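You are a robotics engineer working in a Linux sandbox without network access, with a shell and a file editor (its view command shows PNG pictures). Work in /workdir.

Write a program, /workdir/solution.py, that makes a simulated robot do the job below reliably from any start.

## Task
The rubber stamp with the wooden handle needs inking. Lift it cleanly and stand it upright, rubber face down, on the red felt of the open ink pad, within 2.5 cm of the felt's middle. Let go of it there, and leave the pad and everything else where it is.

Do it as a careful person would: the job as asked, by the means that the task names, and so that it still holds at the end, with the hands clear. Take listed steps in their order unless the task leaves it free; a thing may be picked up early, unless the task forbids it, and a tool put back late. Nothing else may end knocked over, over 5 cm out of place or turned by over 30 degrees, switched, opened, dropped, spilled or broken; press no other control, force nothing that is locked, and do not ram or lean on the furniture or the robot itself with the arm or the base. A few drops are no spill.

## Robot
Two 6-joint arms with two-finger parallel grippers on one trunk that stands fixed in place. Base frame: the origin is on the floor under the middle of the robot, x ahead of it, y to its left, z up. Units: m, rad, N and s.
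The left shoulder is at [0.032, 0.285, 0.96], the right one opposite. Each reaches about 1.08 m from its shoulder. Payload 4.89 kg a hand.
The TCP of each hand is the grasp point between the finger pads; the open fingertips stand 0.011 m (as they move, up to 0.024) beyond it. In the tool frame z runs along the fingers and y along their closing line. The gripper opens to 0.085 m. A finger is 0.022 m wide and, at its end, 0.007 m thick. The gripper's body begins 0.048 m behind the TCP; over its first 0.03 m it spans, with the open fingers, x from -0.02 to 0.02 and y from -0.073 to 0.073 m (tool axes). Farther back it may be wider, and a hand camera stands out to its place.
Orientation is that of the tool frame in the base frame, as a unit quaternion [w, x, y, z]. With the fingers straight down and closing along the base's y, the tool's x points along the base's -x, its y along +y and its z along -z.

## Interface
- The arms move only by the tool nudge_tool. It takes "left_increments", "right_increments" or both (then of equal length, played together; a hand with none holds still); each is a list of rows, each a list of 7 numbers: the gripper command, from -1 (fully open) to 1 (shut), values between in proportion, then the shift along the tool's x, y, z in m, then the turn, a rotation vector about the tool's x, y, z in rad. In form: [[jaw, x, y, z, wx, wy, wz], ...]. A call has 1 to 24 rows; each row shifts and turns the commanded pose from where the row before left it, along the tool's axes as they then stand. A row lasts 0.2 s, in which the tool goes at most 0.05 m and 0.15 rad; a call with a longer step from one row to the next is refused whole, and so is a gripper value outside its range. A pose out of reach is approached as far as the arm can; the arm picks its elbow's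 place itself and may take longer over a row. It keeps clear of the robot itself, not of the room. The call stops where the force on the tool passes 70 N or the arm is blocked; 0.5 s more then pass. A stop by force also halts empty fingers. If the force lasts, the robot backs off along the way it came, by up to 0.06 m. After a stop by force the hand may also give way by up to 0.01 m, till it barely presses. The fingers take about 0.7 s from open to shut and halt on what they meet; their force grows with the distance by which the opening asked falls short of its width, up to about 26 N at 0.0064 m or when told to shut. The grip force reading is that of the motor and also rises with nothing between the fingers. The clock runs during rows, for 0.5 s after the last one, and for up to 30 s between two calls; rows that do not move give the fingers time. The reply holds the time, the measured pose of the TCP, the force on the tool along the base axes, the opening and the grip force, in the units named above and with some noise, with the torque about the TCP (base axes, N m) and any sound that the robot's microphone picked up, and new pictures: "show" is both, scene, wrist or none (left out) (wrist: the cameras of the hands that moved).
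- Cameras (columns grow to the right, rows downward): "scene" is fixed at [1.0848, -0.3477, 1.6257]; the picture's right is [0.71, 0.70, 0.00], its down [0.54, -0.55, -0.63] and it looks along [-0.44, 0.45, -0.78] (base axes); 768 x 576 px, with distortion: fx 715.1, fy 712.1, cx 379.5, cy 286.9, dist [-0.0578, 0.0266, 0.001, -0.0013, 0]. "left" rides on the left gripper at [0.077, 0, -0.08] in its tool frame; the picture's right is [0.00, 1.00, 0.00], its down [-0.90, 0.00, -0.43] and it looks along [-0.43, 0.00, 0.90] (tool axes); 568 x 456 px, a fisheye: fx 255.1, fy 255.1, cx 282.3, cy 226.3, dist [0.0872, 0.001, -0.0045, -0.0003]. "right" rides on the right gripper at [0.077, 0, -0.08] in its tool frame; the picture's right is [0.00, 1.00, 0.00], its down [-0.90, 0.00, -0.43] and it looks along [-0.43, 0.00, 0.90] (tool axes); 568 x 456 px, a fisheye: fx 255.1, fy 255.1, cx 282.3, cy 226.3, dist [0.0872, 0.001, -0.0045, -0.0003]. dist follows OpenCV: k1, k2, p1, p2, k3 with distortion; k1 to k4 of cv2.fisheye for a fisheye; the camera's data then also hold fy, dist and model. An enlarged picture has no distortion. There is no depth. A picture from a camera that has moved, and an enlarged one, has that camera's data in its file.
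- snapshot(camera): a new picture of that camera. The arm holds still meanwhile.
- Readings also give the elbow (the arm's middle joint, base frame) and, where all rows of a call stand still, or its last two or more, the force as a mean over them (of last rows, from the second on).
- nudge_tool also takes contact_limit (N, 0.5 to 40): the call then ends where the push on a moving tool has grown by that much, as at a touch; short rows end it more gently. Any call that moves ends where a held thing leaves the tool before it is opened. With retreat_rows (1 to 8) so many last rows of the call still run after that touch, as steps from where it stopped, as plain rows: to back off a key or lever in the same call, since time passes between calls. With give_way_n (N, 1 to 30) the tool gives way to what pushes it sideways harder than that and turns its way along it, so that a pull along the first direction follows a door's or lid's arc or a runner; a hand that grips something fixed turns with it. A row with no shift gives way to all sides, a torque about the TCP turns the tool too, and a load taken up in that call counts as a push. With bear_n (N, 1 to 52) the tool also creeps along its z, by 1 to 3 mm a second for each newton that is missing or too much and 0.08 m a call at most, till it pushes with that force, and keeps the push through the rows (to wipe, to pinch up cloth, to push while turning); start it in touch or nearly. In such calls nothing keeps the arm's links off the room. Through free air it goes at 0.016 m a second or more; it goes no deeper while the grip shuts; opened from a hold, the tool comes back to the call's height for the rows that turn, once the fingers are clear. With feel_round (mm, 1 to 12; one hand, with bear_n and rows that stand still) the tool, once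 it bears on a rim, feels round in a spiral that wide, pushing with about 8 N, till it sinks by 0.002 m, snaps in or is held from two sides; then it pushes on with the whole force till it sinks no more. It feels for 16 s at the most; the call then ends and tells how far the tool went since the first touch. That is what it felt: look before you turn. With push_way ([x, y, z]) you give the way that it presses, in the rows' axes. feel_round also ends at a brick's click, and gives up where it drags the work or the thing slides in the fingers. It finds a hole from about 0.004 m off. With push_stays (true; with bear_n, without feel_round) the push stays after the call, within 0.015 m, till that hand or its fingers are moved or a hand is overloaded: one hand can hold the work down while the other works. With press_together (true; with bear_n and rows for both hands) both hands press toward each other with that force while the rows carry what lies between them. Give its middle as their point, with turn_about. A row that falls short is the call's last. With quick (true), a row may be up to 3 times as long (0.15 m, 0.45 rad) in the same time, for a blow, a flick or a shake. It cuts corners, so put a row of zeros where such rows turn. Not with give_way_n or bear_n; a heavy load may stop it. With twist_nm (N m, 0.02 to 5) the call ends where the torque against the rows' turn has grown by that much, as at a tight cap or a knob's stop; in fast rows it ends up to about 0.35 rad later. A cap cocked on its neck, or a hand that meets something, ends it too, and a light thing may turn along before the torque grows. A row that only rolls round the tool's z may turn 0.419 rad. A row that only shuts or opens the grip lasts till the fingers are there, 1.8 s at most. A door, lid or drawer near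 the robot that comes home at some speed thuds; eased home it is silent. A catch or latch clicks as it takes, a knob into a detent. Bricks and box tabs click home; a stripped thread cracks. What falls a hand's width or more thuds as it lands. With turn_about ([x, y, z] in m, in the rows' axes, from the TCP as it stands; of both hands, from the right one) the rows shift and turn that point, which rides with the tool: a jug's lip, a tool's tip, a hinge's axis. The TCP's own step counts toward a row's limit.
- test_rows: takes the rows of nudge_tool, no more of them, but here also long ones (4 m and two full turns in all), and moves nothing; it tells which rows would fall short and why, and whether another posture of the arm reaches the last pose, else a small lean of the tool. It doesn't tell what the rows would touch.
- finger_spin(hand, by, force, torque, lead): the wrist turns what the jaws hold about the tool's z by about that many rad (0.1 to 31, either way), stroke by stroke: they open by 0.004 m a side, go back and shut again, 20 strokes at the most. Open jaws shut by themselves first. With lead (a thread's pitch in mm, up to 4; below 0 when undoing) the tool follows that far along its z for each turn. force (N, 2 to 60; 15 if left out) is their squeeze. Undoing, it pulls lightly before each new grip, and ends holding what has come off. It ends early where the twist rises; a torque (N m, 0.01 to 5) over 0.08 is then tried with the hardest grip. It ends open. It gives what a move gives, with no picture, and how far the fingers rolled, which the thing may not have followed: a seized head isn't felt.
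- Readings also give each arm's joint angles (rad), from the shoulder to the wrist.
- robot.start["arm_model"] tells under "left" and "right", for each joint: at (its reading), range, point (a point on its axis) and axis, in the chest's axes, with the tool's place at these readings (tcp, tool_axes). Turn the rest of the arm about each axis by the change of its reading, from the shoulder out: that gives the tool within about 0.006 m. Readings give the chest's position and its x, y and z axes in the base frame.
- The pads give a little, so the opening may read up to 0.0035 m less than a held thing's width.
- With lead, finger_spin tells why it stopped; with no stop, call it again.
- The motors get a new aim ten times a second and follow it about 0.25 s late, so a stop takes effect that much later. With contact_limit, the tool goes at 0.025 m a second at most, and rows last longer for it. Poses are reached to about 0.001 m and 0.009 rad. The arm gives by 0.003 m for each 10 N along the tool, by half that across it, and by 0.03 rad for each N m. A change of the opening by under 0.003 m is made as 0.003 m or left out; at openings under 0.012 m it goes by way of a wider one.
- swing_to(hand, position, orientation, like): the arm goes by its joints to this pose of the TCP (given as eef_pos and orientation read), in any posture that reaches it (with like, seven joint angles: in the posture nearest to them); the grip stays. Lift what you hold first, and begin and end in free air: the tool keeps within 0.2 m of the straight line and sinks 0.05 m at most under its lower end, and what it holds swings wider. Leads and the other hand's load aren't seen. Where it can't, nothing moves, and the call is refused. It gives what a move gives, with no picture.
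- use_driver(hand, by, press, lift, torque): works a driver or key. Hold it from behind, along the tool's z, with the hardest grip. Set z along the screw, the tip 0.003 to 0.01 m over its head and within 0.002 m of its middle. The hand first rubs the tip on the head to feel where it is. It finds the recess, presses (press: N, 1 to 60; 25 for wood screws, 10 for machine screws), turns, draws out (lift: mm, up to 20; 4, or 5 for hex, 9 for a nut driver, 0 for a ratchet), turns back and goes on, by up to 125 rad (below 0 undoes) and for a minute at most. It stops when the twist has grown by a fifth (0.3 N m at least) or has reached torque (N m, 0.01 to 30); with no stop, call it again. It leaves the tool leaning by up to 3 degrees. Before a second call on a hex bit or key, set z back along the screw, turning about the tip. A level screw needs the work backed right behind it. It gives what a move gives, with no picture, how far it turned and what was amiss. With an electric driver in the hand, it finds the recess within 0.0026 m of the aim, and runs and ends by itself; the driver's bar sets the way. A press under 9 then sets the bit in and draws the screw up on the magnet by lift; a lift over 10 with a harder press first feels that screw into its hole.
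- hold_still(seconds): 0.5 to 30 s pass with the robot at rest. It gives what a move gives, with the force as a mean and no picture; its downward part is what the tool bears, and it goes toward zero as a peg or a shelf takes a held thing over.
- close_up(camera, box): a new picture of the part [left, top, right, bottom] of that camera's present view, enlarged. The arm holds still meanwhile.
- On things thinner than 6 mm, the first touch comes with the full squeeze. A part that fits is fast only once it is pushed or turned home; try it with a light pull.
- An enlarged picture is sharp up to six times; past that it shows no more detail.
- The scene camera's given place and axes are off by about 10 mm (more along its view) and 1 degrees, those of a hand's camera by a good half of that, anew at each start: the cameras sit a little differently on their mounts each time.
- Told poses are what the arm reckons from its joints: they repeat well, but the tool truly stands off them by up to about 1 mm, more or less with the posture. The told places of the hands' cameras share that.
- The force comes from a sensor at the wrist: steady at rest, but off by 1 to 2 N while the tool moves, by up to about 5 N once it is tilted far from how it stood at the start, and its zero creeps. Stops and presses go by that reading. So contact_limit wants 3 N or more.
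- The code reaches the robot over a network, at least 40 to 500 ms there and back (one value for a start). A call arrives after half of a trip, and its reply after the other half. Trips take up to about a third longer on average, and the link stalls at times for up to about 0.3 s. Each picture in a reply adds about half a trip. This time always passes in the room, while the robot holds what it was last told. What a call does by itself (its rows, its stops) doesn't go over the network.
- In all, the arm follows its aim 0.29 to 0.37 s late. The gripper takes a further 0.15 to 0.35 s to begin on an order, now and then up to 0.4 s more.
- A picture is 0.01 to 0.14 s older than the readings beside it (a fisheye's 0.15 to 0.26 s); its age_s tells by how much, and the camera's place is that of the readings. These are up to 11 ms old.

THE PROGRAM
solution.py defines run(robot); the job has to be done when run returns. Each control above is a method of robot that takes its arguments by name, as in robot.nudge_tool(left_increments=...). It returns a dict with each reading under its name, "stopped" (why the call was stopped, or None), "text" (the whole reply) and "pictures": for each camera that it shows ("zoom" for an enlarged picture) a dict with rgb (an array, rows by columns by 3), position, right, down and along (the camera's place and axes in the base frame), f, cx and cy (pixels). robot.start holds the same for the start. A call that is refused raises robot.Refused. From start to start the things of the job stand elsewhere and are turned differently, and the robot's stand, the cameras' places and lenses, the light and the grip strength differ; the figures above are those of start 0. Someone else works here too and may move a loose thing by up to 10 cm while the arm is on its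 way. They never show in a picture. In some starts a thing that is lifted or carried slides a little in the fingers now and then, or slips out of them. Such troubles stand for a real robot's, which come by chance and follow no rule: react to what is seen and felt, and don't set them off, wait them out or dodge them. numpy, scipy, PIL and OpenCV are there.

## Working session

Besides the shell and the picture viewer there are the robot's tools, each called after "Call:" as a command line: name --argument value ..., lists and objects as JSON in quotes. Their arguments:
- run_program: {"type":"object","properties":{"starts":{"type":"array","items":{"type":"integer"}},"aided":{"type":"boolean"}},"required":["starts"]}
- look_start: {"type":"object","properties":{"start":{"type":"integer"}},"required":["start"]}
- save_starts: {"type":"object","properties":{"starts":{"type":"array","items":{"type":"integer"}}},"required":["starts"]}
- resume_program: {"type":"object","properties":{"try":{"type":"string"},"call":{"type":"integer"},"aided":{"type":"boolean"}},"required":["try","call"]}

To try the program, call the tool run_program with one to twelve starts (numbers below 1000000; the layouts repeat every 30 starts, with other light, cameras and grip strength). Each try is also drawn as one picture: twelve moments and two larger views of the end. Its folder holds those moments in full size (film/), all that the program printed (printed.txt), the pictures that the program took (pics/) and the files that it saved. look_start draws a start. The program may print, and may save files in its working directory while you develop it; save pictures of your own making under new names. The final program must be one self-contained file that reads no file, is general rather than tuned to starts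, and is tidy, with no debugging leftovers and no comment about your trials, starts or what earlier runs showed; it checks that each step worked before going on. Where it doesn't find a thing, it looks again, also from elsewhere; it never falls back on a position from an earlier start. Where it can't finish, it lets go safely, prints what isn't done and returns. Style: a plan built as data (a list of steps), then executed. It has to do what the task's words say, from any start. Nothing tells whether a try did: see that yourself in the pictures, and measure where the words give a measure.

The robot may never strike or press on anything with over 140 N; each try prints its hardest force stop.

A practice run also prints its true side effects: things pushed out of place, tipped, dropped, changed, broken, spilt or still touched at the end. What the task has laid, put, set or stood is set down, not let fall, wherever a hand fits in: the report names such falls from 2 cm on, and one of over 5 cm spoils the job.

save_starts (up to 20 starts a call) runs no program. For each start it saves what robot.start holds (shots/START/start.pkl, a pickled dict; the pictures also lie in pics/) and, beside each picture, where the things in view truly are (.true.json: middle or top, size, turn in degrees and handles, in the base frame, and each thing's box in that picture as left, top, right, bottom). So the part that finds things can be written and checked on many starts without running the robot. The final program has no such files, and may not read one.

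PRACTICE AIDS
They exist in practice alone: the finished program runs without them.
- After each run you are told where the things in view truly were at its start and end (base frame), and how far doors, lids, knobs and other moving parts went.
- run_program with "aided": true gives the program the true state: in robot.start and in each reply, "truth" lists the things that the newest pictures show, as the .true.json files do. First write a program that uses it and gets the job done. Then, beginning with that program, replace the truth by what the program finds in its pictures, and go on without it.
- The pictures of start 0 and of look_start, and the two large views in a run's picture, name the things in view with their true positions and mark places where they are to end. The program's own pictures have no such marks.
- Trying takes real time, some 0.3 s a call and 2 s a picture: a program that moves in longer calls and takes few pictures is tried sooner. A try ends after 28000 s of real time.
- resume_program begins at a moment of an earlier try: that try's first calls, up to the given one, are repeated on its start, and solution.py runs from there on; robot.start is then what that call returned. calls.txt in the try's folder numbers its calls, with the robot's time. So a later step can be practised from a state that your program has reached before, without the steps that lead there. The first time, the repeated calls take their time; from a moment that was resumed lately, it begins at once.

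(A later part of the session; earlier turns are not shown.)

View /workdir/dev/m0.png

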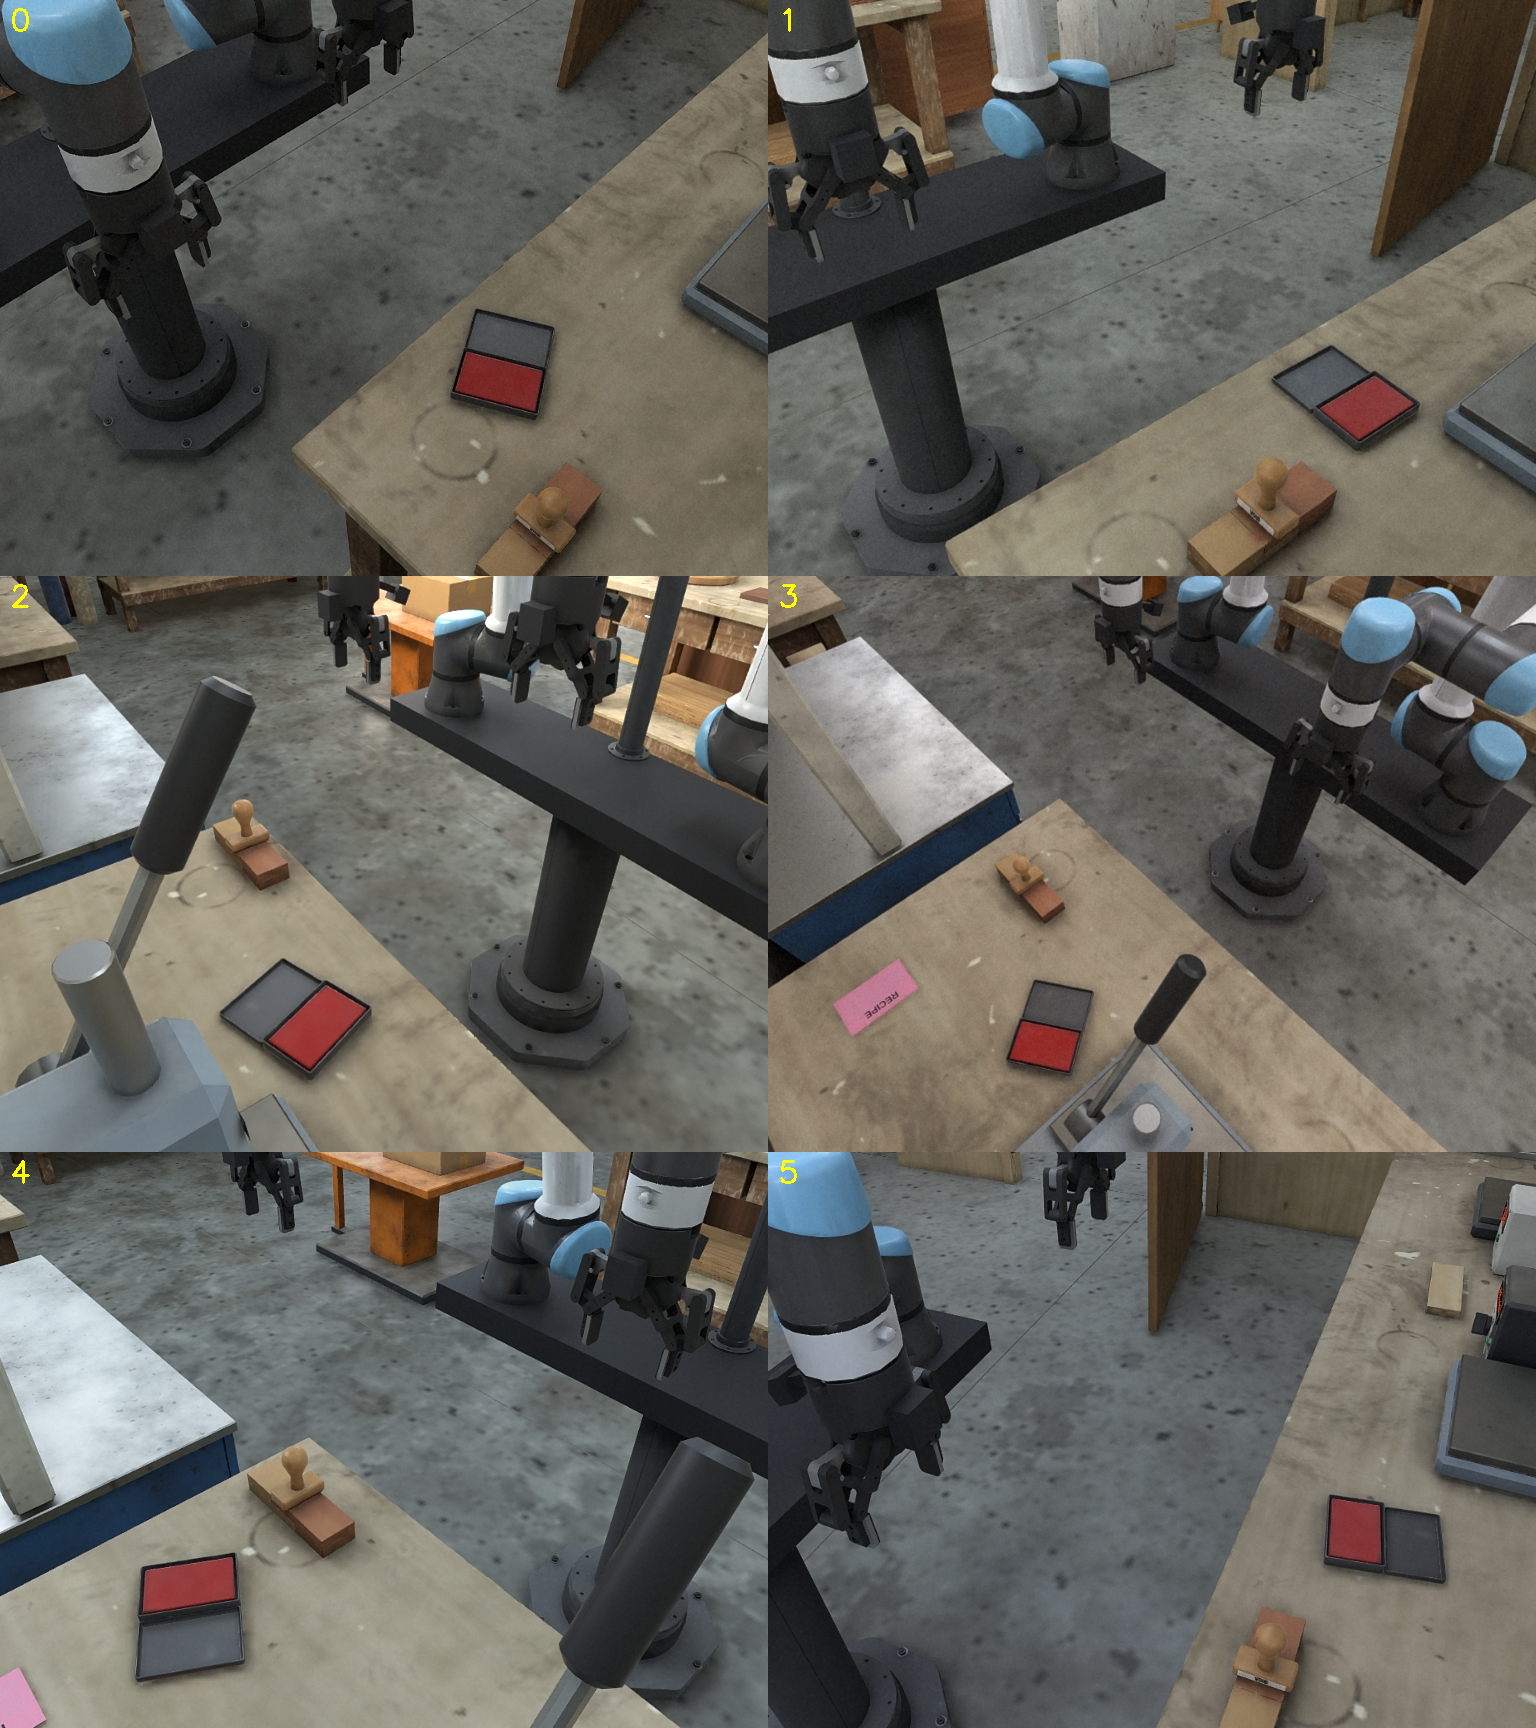

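View /workdir/dev/m1.png

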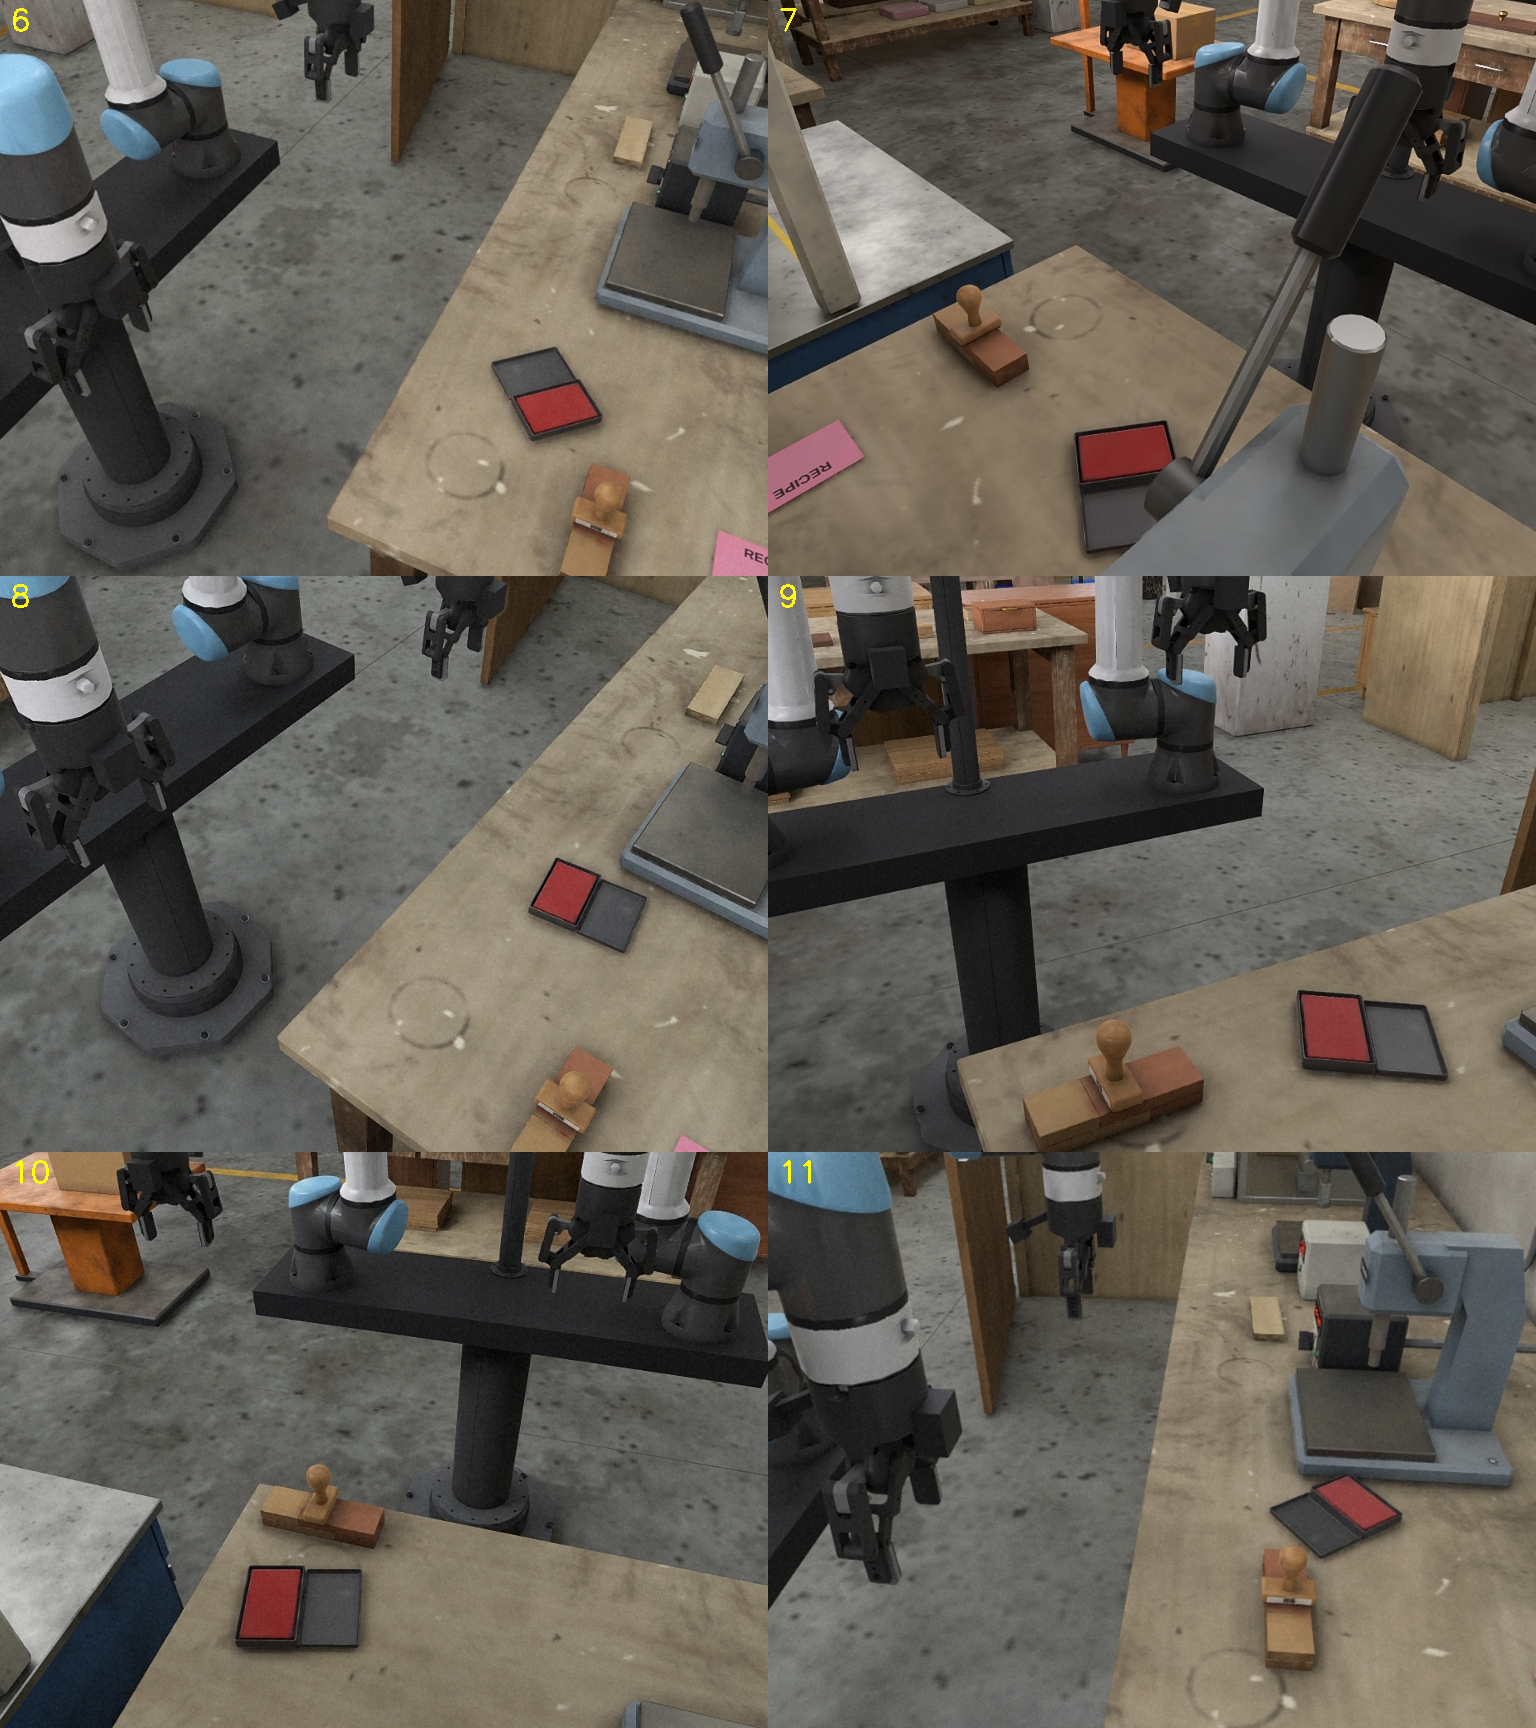

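View /workdir/dev/m2.png

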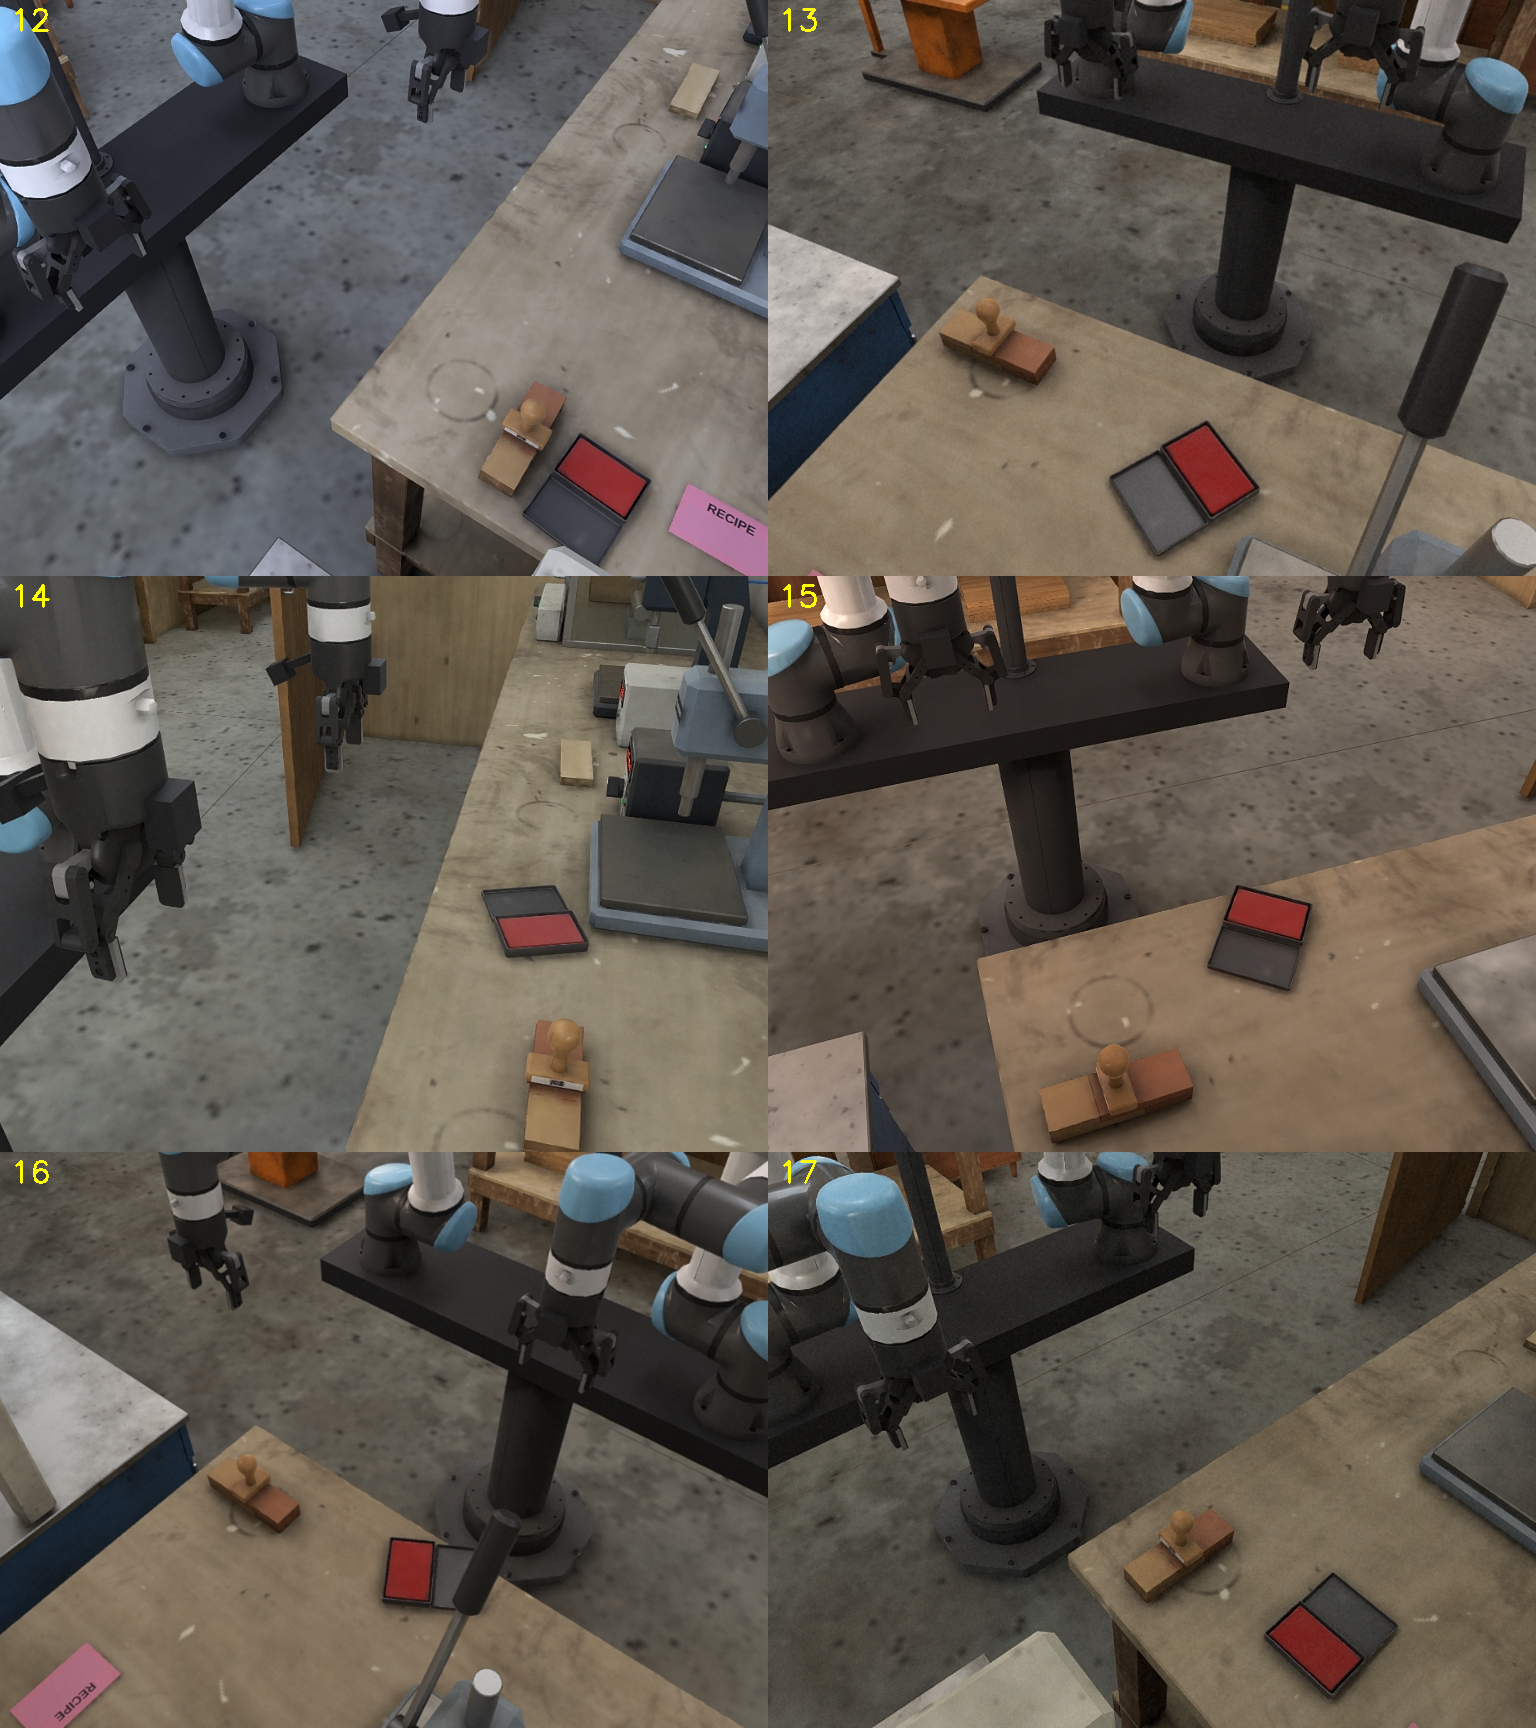

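View /workdir/dev/m3.png

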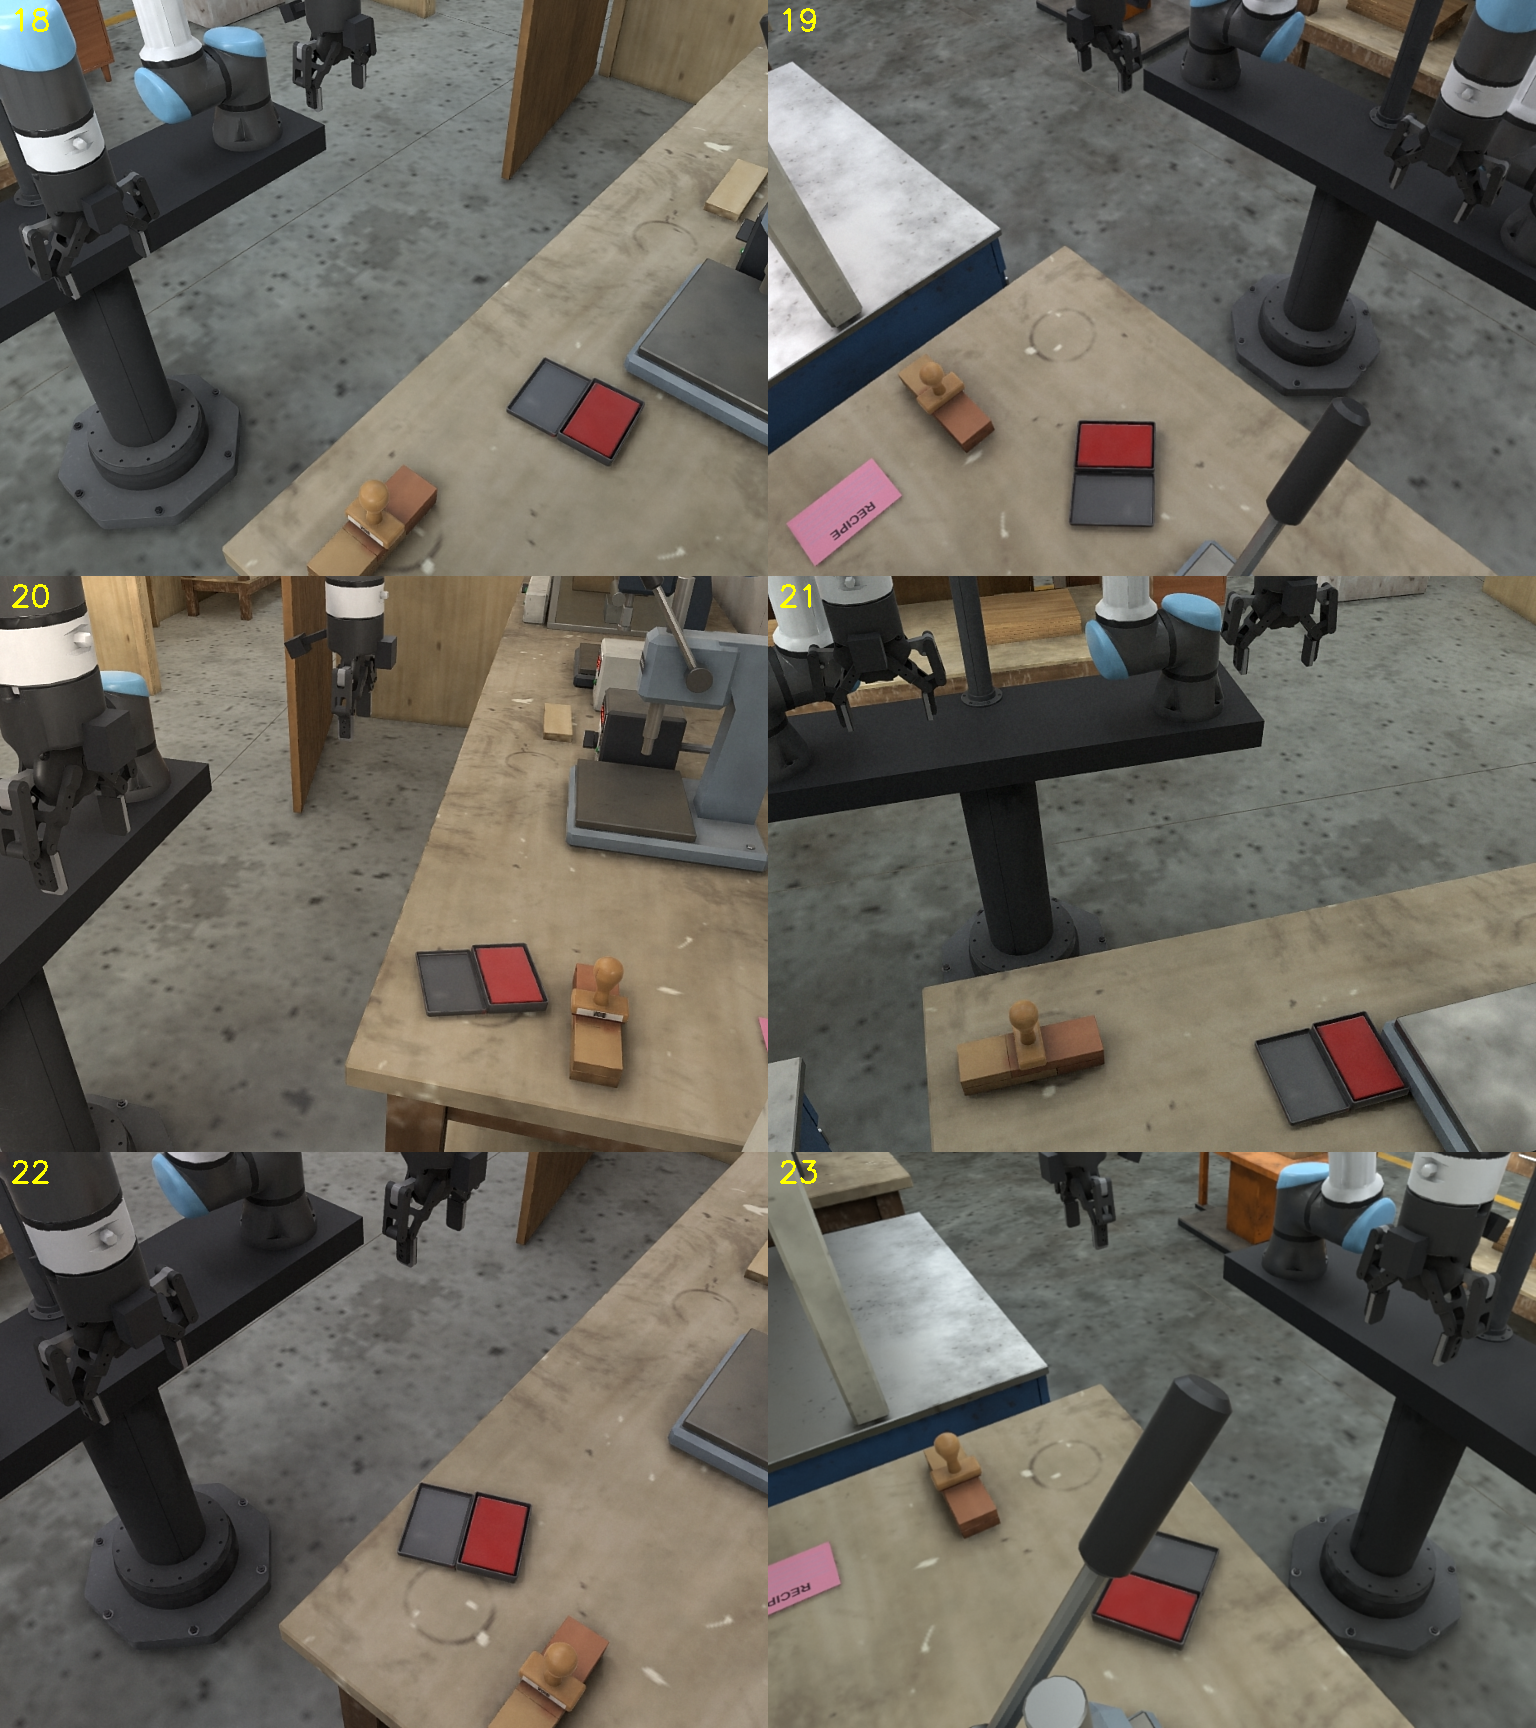

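View /workdir/dev/m4.png

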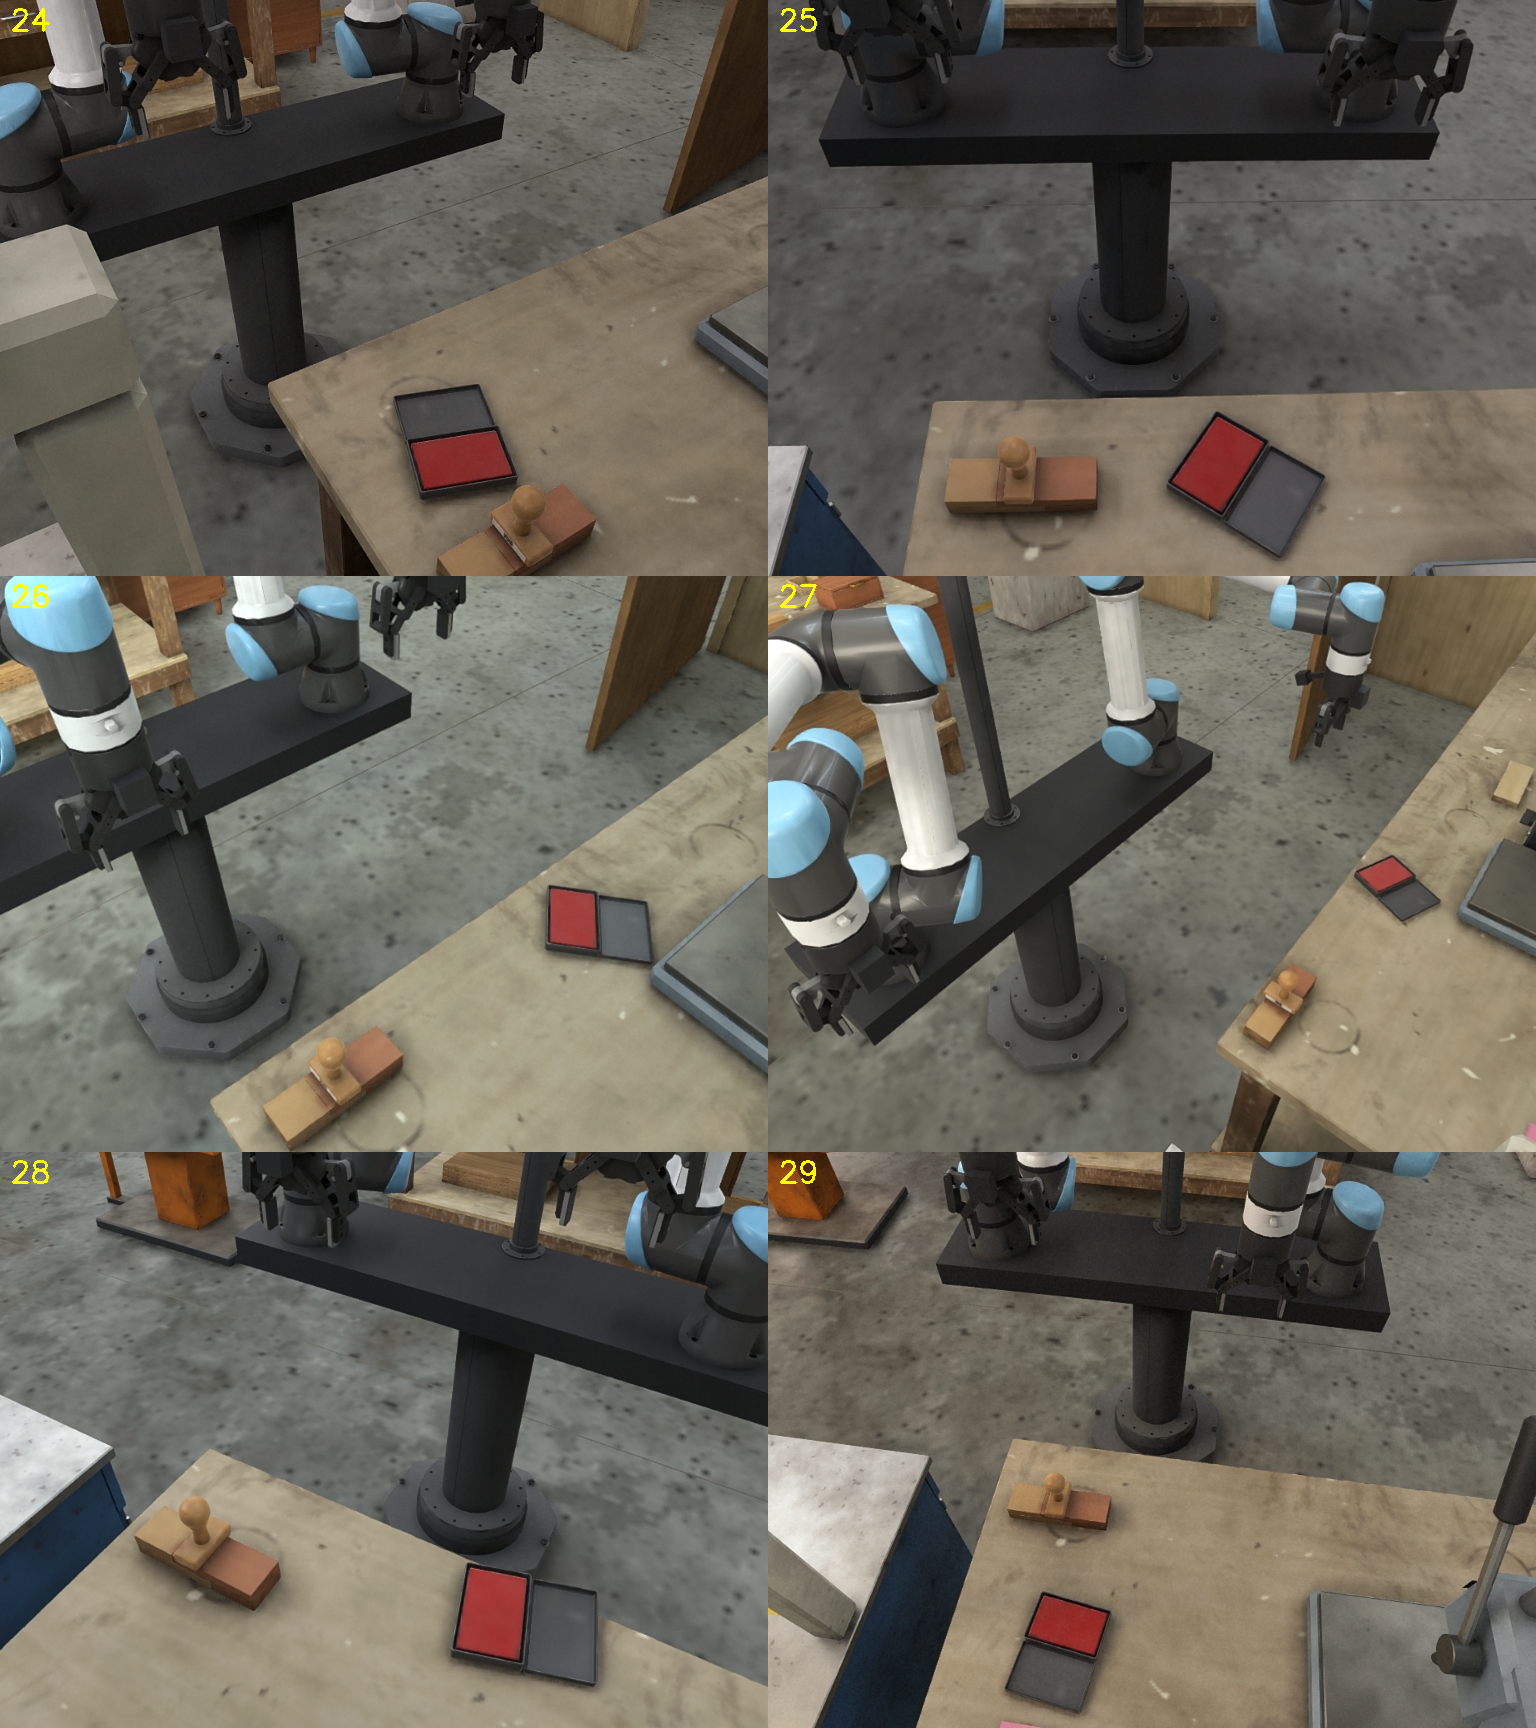

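```bash
cd /workdir; python3 -c "
import pickle,json,glob
for i in range(30):
    d={}
    for c in ['scene','left','right']:
      for t in json.load(open(f'shots/{i}/pics/000_{c}.true.json'))['things']:
        d[t['name']+('T' if 'top' in t else '')]=t
    print(i, {k:(v.get('centre') or v.get('top')) for k,v in d.items() if k not in ('ink pad','half-lap joint sample','thickness gauge probe')}, d['ink padT']['yaw'])
"
```

```text
0 {'rubber stamp': [1.006, -0.03, 0.919], 'ink padT': [0.854, 0.091, 0.864]} 27.0
1 {'rubber stamp': [0.92, 0.06, 0.919], 'ink padT': [0.879, 0.276, 0.864]} 87.0
2 {'rubber stamp': [0.787, -0.08, 0.919], 'ink padT': [0.871, 0.264, 0.864]} -162.0
3 {'rubber stamp': [0.92, -0.043, 0.919], 'ink padT': [1.08, 0.223, 0.864]} 126.0
4 {'rubber stamp': [0.833, -0.13, 0.919], 'ink padT': [1.001, -0.11, 0.864], 'strapping machine switch switch': [0.749, -0.52, 0.72]} -29.0
5 {'rubber stamp': [0.867, -0.03, 0.919], 'ink padT': [0.918, 0.218, 0.864]} -81.0
6 {'rubber stamp': [1.042, -0.13, 0.919], 'ink padT': [0.951, 0.03, 0.864]} 42.0
7 {'rubber stamp': [0.941, -0.08, 0.919], 'ink padT': [0.922, 0.195, 0.864]} -34.0
8 {'rubber stamp': [1.013, -0.13, 0.919], 'ink padT': [0.864, 0.171, 0.864], 'thickness gauge lever': [0.979, 0.348, 1.226]} -83.0
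9 {'rubber stamp': [0.862, -0.08, 0.919], 'ink padT': [0.866, 0.17, 0.864]} -32.0
10 {'rubber stamp': [0.832, -0.13, 0.919], 'ink padT': [0.98, -0.143, 0.864]} 16.0
11 {'rubber stamp': [0.87, 0.053, 0.919], 'ink padT': [0.975, 0.256, 0.864], 'thickness gauge lever': [0.979, 0.398, 1.226]} 126.0
12 {'rubber stamp': [0.923, -0.08, 0.919], 'ink padT': [1.035, -0.072, 0.864], 'thickness gauge lever': [0.979, 0.398, 1.226]} 174.0
13 {'rubber stamp': [0.897, -0.13, 0.919], 'ink padT': [0.939, 0.206, 0.864]} -123.0
14 {'rubber stamp': [0.87, 0.026, 0.919], 'ink padT': [0.838, 0.289, 0.864]} 21.0
15 {'rubber stamp': [0.978, -0.08, 0.919], 'ink padT': [0.793, 0.191, 0.864]} -129.0
16 {'rubber stamp': [0.805, -0.13, 0.919], 'ink padT': [0.763, 0.155, 0.864], 'strapping machine switch switch': [0.699, -0.52, 0.72]} 31.0
17 {'rubber stamp': [0.838, -0.08, 0.919], 'ink padT': [1.05, -0.036, 0.864], 'strapping machine switch switch': [0.749, -0.47, 0.72]} 3.0
18 {'rubber stamp': [0.903, -0.13, 0.919], 'ink padT': [1.021, 0.173, 0.864]} 94.0
19 {'rubber stamp': [1.065, -0.08, 0.919], 'ink padT': [0.941, 0.144, 0.864]} -47.0
20 {'rubber stamp': [0.943, -0.08, 0.919], 'ink padT': [0.838, -0.023, 0.864]} 108.0
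21 {'rubber stamp': [0.876, -0.03, 0.919], 'ink padT': [0.976, 0.333, 0.864]} 180.0
22 {'rubber stamp': [0.956, -0.08, 0.919], 'ink padT': [0.805, 0.048, 0.864]} 113.0
23 {'rubber stamp': [0.959, -0.08, 0.919], 'ink padT': [0.838, 0.212, 0.864], 'strapping machine switch switch': [0.699, -0.47, 0.72]} 128.0
24 {'rubber stamp': [1.021, -0.13, 0.919], 'ink padT': [0.906, -0.115, 0.864]} 70.0
25 {'rubber stamp': [0.848, -0.13, 0.919], 'ink padT': [0.826, 0.085, 0.864]} -35.0
26 {'rubber stamp': [0.815, -0.13, 0.919], 'ink padT': [0.824, 0.274, 0.864]} -50.0
27 {'rubber stamp': [0.73, -0.08, 0.919], 'ink padT': [0.744, 0.336, 0.864]} -113.0
28 {'rubber stamp': [0.879, -0.03, 0.919], 'ink padT': [0.791, 0.272, 0.864]} 15.0
29 {'rubber stamp': [0.813, -0.08, 0.919], 'ink padT': [0.999, -0.026, 0.864]} -98.0
```

```bash
cd /workdir; cat > dev/reach.py <<'E'
import numpy as np, json
def layout(i):
    d={}
    for t in json.load(open(f'shots/{i}/pics/000_scene.true.json'))['things']:
        d[t['name']+('T' if 'top' in t else '')]=t
    return np.array(d['rubber stamp']['handles'][0]), np.array(d['ink padT']['top']), d['ink padT']['yaw']
def margin(side,p,tilt,az):
    B=np.array([0.06,0.42*side,0.96]); d=0.134
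    a=np.stack([np.sin(tilt)*np.cos(az),np.sin(tilt)*np.sin(az),-np.cos(tilt)+0*az],-1)
    W=p-0.242*a-B
    rho=np.hypot(W[...,0],W[...,1]); b=np.arctan2(W[...,1],W[...,0])+side*np.arcsin(d/rho)
    e=np.stack([np.cos(b),np.sin(b),0*b],-1); n=np.stack([-np.sin(b),np.cos(b),0*b],-1)
    u=np.cross(a,n); u/=np.linalg.norm(u,axis=-1,keepdims=True)
    P=W-0.1*u
    return 0.817-np.hypot((P*e).sum(-1),P[...,2])
if __name__=='__main__':
  az=np.radians(np.arange(-90,91,2.5))
  for i in range(30):
    s,f,yaw=layout(i); f=f+[0,0,0.061]
    out=[]
    for tilt in (0,30,45,55,65):
        t=np.radians(tilt); best=[]
        for side in (1,-1):
            m1=np.minimum(margin(side,s,t,az),margin(side,s+[0,0,.03],t,az)); m2=np.minimum(margin(side,f,t,az),margin(side,f+[0,0,.04],t,az))
            err=np.abs((np.degrees(az[None]-az[:,None])-yaw+90)%180-90)
            M=np.minimum(m1[:,None],m2[None])
            best.append(M[err<=10].max())
        out.append('%4d/%4d'%(best[0]*1000,best[1]*1000))
    print('%2d'%i,' | '.join(out),yaw)
E
python3 dev/reach.py
cat > solution.py <<'E'
import numpy as np, pickle
from scipy.spatial.transform import Rotation as Rot, Slerp
def pose(r,h):
    q=r[h+'_orientation']; return np.array(r[h+'_eef_pos']),Rot.from_quat([q[1],q[2],q[3],q[0]]).as_matrix()
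def ori(tilt,az,roll=0):
    return (Rot.from_euler('z',az,degrees=True)*Rot.from_euler('y',180-tilt,degrees=True)*Rot.from_euler('z',roll,degrees=True)).as_matrix()
class X:
    def __init__(s,robot): s.robot=robot; s.r=robot.start; s.log=[('start',robot.start)]
    def go(s,h,p,R,jaw=-1,show=None,step=0.035,**k):
        p0,R0=pose(s.r,h); p=np.array(p); w=Rot.from_matrix(R0.T@R).as_rotvec()
        n=max(1,int(np.ceil(max(np.linalg.norm(p-p0)/step,np.linalg.norm(w)/0.13))))
        rows=[];Rc=R0
        for i in range(n):
            rows.append([jaw,*(Rc.T@(p-p0)/n),*(w/n)]); Rc=Rc@Rot.from_rotvec(w/n).as_matrix()
        rows=[[float(v) for v in r] for r in rows]
        for i in range(0,n,24):
            s.r=s.robot.nudge_tool(**{h+'_increments':rows[i:i+24]},**k)
        print('go',np.round(p,4),s.r[h+'_eef_pos'],s.r['stopped'],s.r[h+'_wrist_force'],s.r[h+'_grip_width'],s.r[h+'_joint angles'],s.r['time_s'])
    def snap(s,c,tag=''):
        r=s.robot.snapshot(camera=c); s.log.append((tag,r)); return r
    def zoom(s,c,box,tag=''):
        r=s.robot.close_up(camera=c,box=[int(b) for b in box]); s.log.append((tag,r)); return r
def proj(c,p):
    d=np.array(p)-c['position']; x,y,z=d@c['right'],d@c['down'],d@c['along']
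    if c.get('model')=='fisheye':
        r=np.hypot(x,y); t=np.arctan2(r,z); t=t*(1+c['dist'][0]*t*t); return np.array([c['cx']+c['f']*t*x/r,c['cy']+c['f']*t*y/r])
    return np.array([c['cx']+c['f']*x/z,c['cy']+c['f']*y/z])
def run(robot):
    x=X(robot); T=robot.start['truth']; print(T)
    st=[t for t in T if t['name']=='rubber stamp'][0]; k=np.array(st['handles'][0]); f=np.array([t for t in T if 'top' in t][0]['top'])
    sc=robot.start['pictures']['scene']
    u=proj(sc,st['centre']); r=x.zoom('scene',[u[0]-64,u[1]-56,u[0]+64,u[1]+56]); print({a:b for a,b in r['pictures']['zoom'].items() if a!='rgb'}, r['pictures']['zoom']['rgb'].shape, r['text'])
    u=proj(sc,f); x.zoom('scene',[u[0]-80,u[1]-70,u[0]+80,u[1]+70])
    h='right'
    for tilt,az,off in [(0,0,[0,0,.13]),(30,0,[-.02,0,.10]),(45,0,[-.05,0,.07]),(45,45,[-.04,-.04,.05]),(45,0,[-.04,0,.04]),(45,0,[0,0,0])]:
        x.go(h,k+off,ori(tilt,az)); robot.hold_still(seconds=0.5); r=x.snap(h); u=proj(r['pictures'][h],st['centre'])
        w=255*0.075/np.linalg.norm(st['centre']-r['pictures'][h]['position'])
        x.zoom(h,[max(0,u[0]-w),max(0,u[1]-w),min(567,u[0]+w),min(455,u[1]+w)])
    x.snap('scene')
    x.go(h,k,ori(45,0),jaw=1); x.go(h,k,ori(45,0),jaw=1); print(x.r['text']); x.snap(h)
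    x.go(h,k+[0,0,.03],ori(45,0),jaw=1); x.snap(h); print(x.r['text'])
    x.go(h,f+[0,0,.11],ori(45,35),jaw=1); x.snap(h);x.snap('scene')
    x.go(h,f+[0,0,.11],ori(45,-35),jaw=1); x.snap(h);x.snap('scene')
    x.go(h,f+[0,0,.07],ori(45,-35),jaw=1); x.snap(h)
    x.go(h,f+[0,0,.055],ori(45,-35),jaw=1,step=0.003,contact_limit=4); print(x.r['text']); x.snap(h)
    p,R=pose(x.r,h)
    x.go(h,p,R,jaw=-1);x.go(h,p-R[:,2]*.08,R,jaw=-1); x.snap(h); r=x.snap('scene'); print(r['truth'])
    pickle.dump(x.log,open('log.pkl','wb'))
E
```

```text
 0 -155/-131 |  -30/  -6 |   14/  38 |   33/  57 |   42/  66 27.0
 1  -43/-180 |   83/ -56 |  129/ -12 |  149/   4 |  158/  11 87.0
 2    4/-166 |  132/ -42 |  180/   1 |  200/  20 |  210/  28 -162.0
 3 -145/-308 |  -20/-186 |   21/-143 |   38/-125 |   44/-117 126.0
 4 -185/ -98 |  -61/  27 |  -17/  72 |    1/  91 |    9/  99 -29.0
 5  -35/-175 |   84/ -50 |  123/  -6 |  139/  11 |  142/  20 -81.0
 6 -231/-132 | -107/  -7 |  -63/  37 |  -45/  57 |  -36/  66 42.0
 7 -121/-164 |    3/ -40 |   48/   3 |   68/  22 |   77/  30 -34.0
 8 -206/-105 |  -82/  -1 |  -38/  36 |  -19/  52 |  -11/  57 -83.0
 9  -56/-106 |   70/  19 |  117/  63 |  136/  83 |  146/  91 -32.0
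10 -184/ -69 |  -59/  56 |  -16/ 102 |    2/ 121 |   10/ 130 16.0
11  -39/-241 |   85/-118 |  127/ -75 |  144/ -57 |  149/ -49 126.0
12 -197/-141 |  -73/ -17 |  -29/  27 |  -11/  46 |   -3/  54 174.0
13 -110/-184 |   15/ -60 |   60/ -16 |   79/   1 |   88/  10 -123.0
14  -13/-158 |  114/ -34 |  161/  10 |  181/  28 |  191/  37 21.0
15 -153/ -88 |  -28/  37 |   16/  83 |   35/ 102 |   44/ 111 -129.0
16  -37/ -18 |   89/ 108 |  136/ 155 |  156/ 174 |  165/ 183 31.0
17 -195/-167 |  -71/ -43 |  -27/   0 |   -9/  19 |    0/  27 3.0
18 -115/-233 |   -2/-110 |   35/ -66 |   51/ -48 |   55/ -40 94.0
19 -228/-168 | -104/ -49 |  -60/  -8 |  -42/   6 |  -33/  13 -47.0
20 -123/ -57 |    1/  69 |   46/ 112 |   65/ 130 |   74/ 135 108.0
21  -43/-289 |   83/-166 |  130/-123 |  150/-105 |  159/ -97 180.0
22 -134/ -68 |   -9/  57 |   35/ 101 |   54/ 119 |   63/ 125 113.0
23 -137/-109 |  -11/  12 |   33/  52 |   52/  69 |   61/  76 128.0
24 -213/-112 |  -89/  12 |  -45/  58 |  -26/  77 |  -18/  86 70.0
25  -71/ -27 |   55/  99 |  101/ 145 |  120/ 165 |  130/ 174 -35.0
26  -45/-138 |   81/ -13 |  128/  30 |  148/  49 |  157/  57 -50.0
27   48/-126 |  178/  -1 |  226/  43 |  247/  62 |  257/  70 -113.0
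28  -45/-113 |   81/  11 |  127/  56 |  147/  75 |  157/  83 15.0
29 -146/-125 |  -21/   0 |   20/  44 |   38/  63 |   47/  71 -98.0
```

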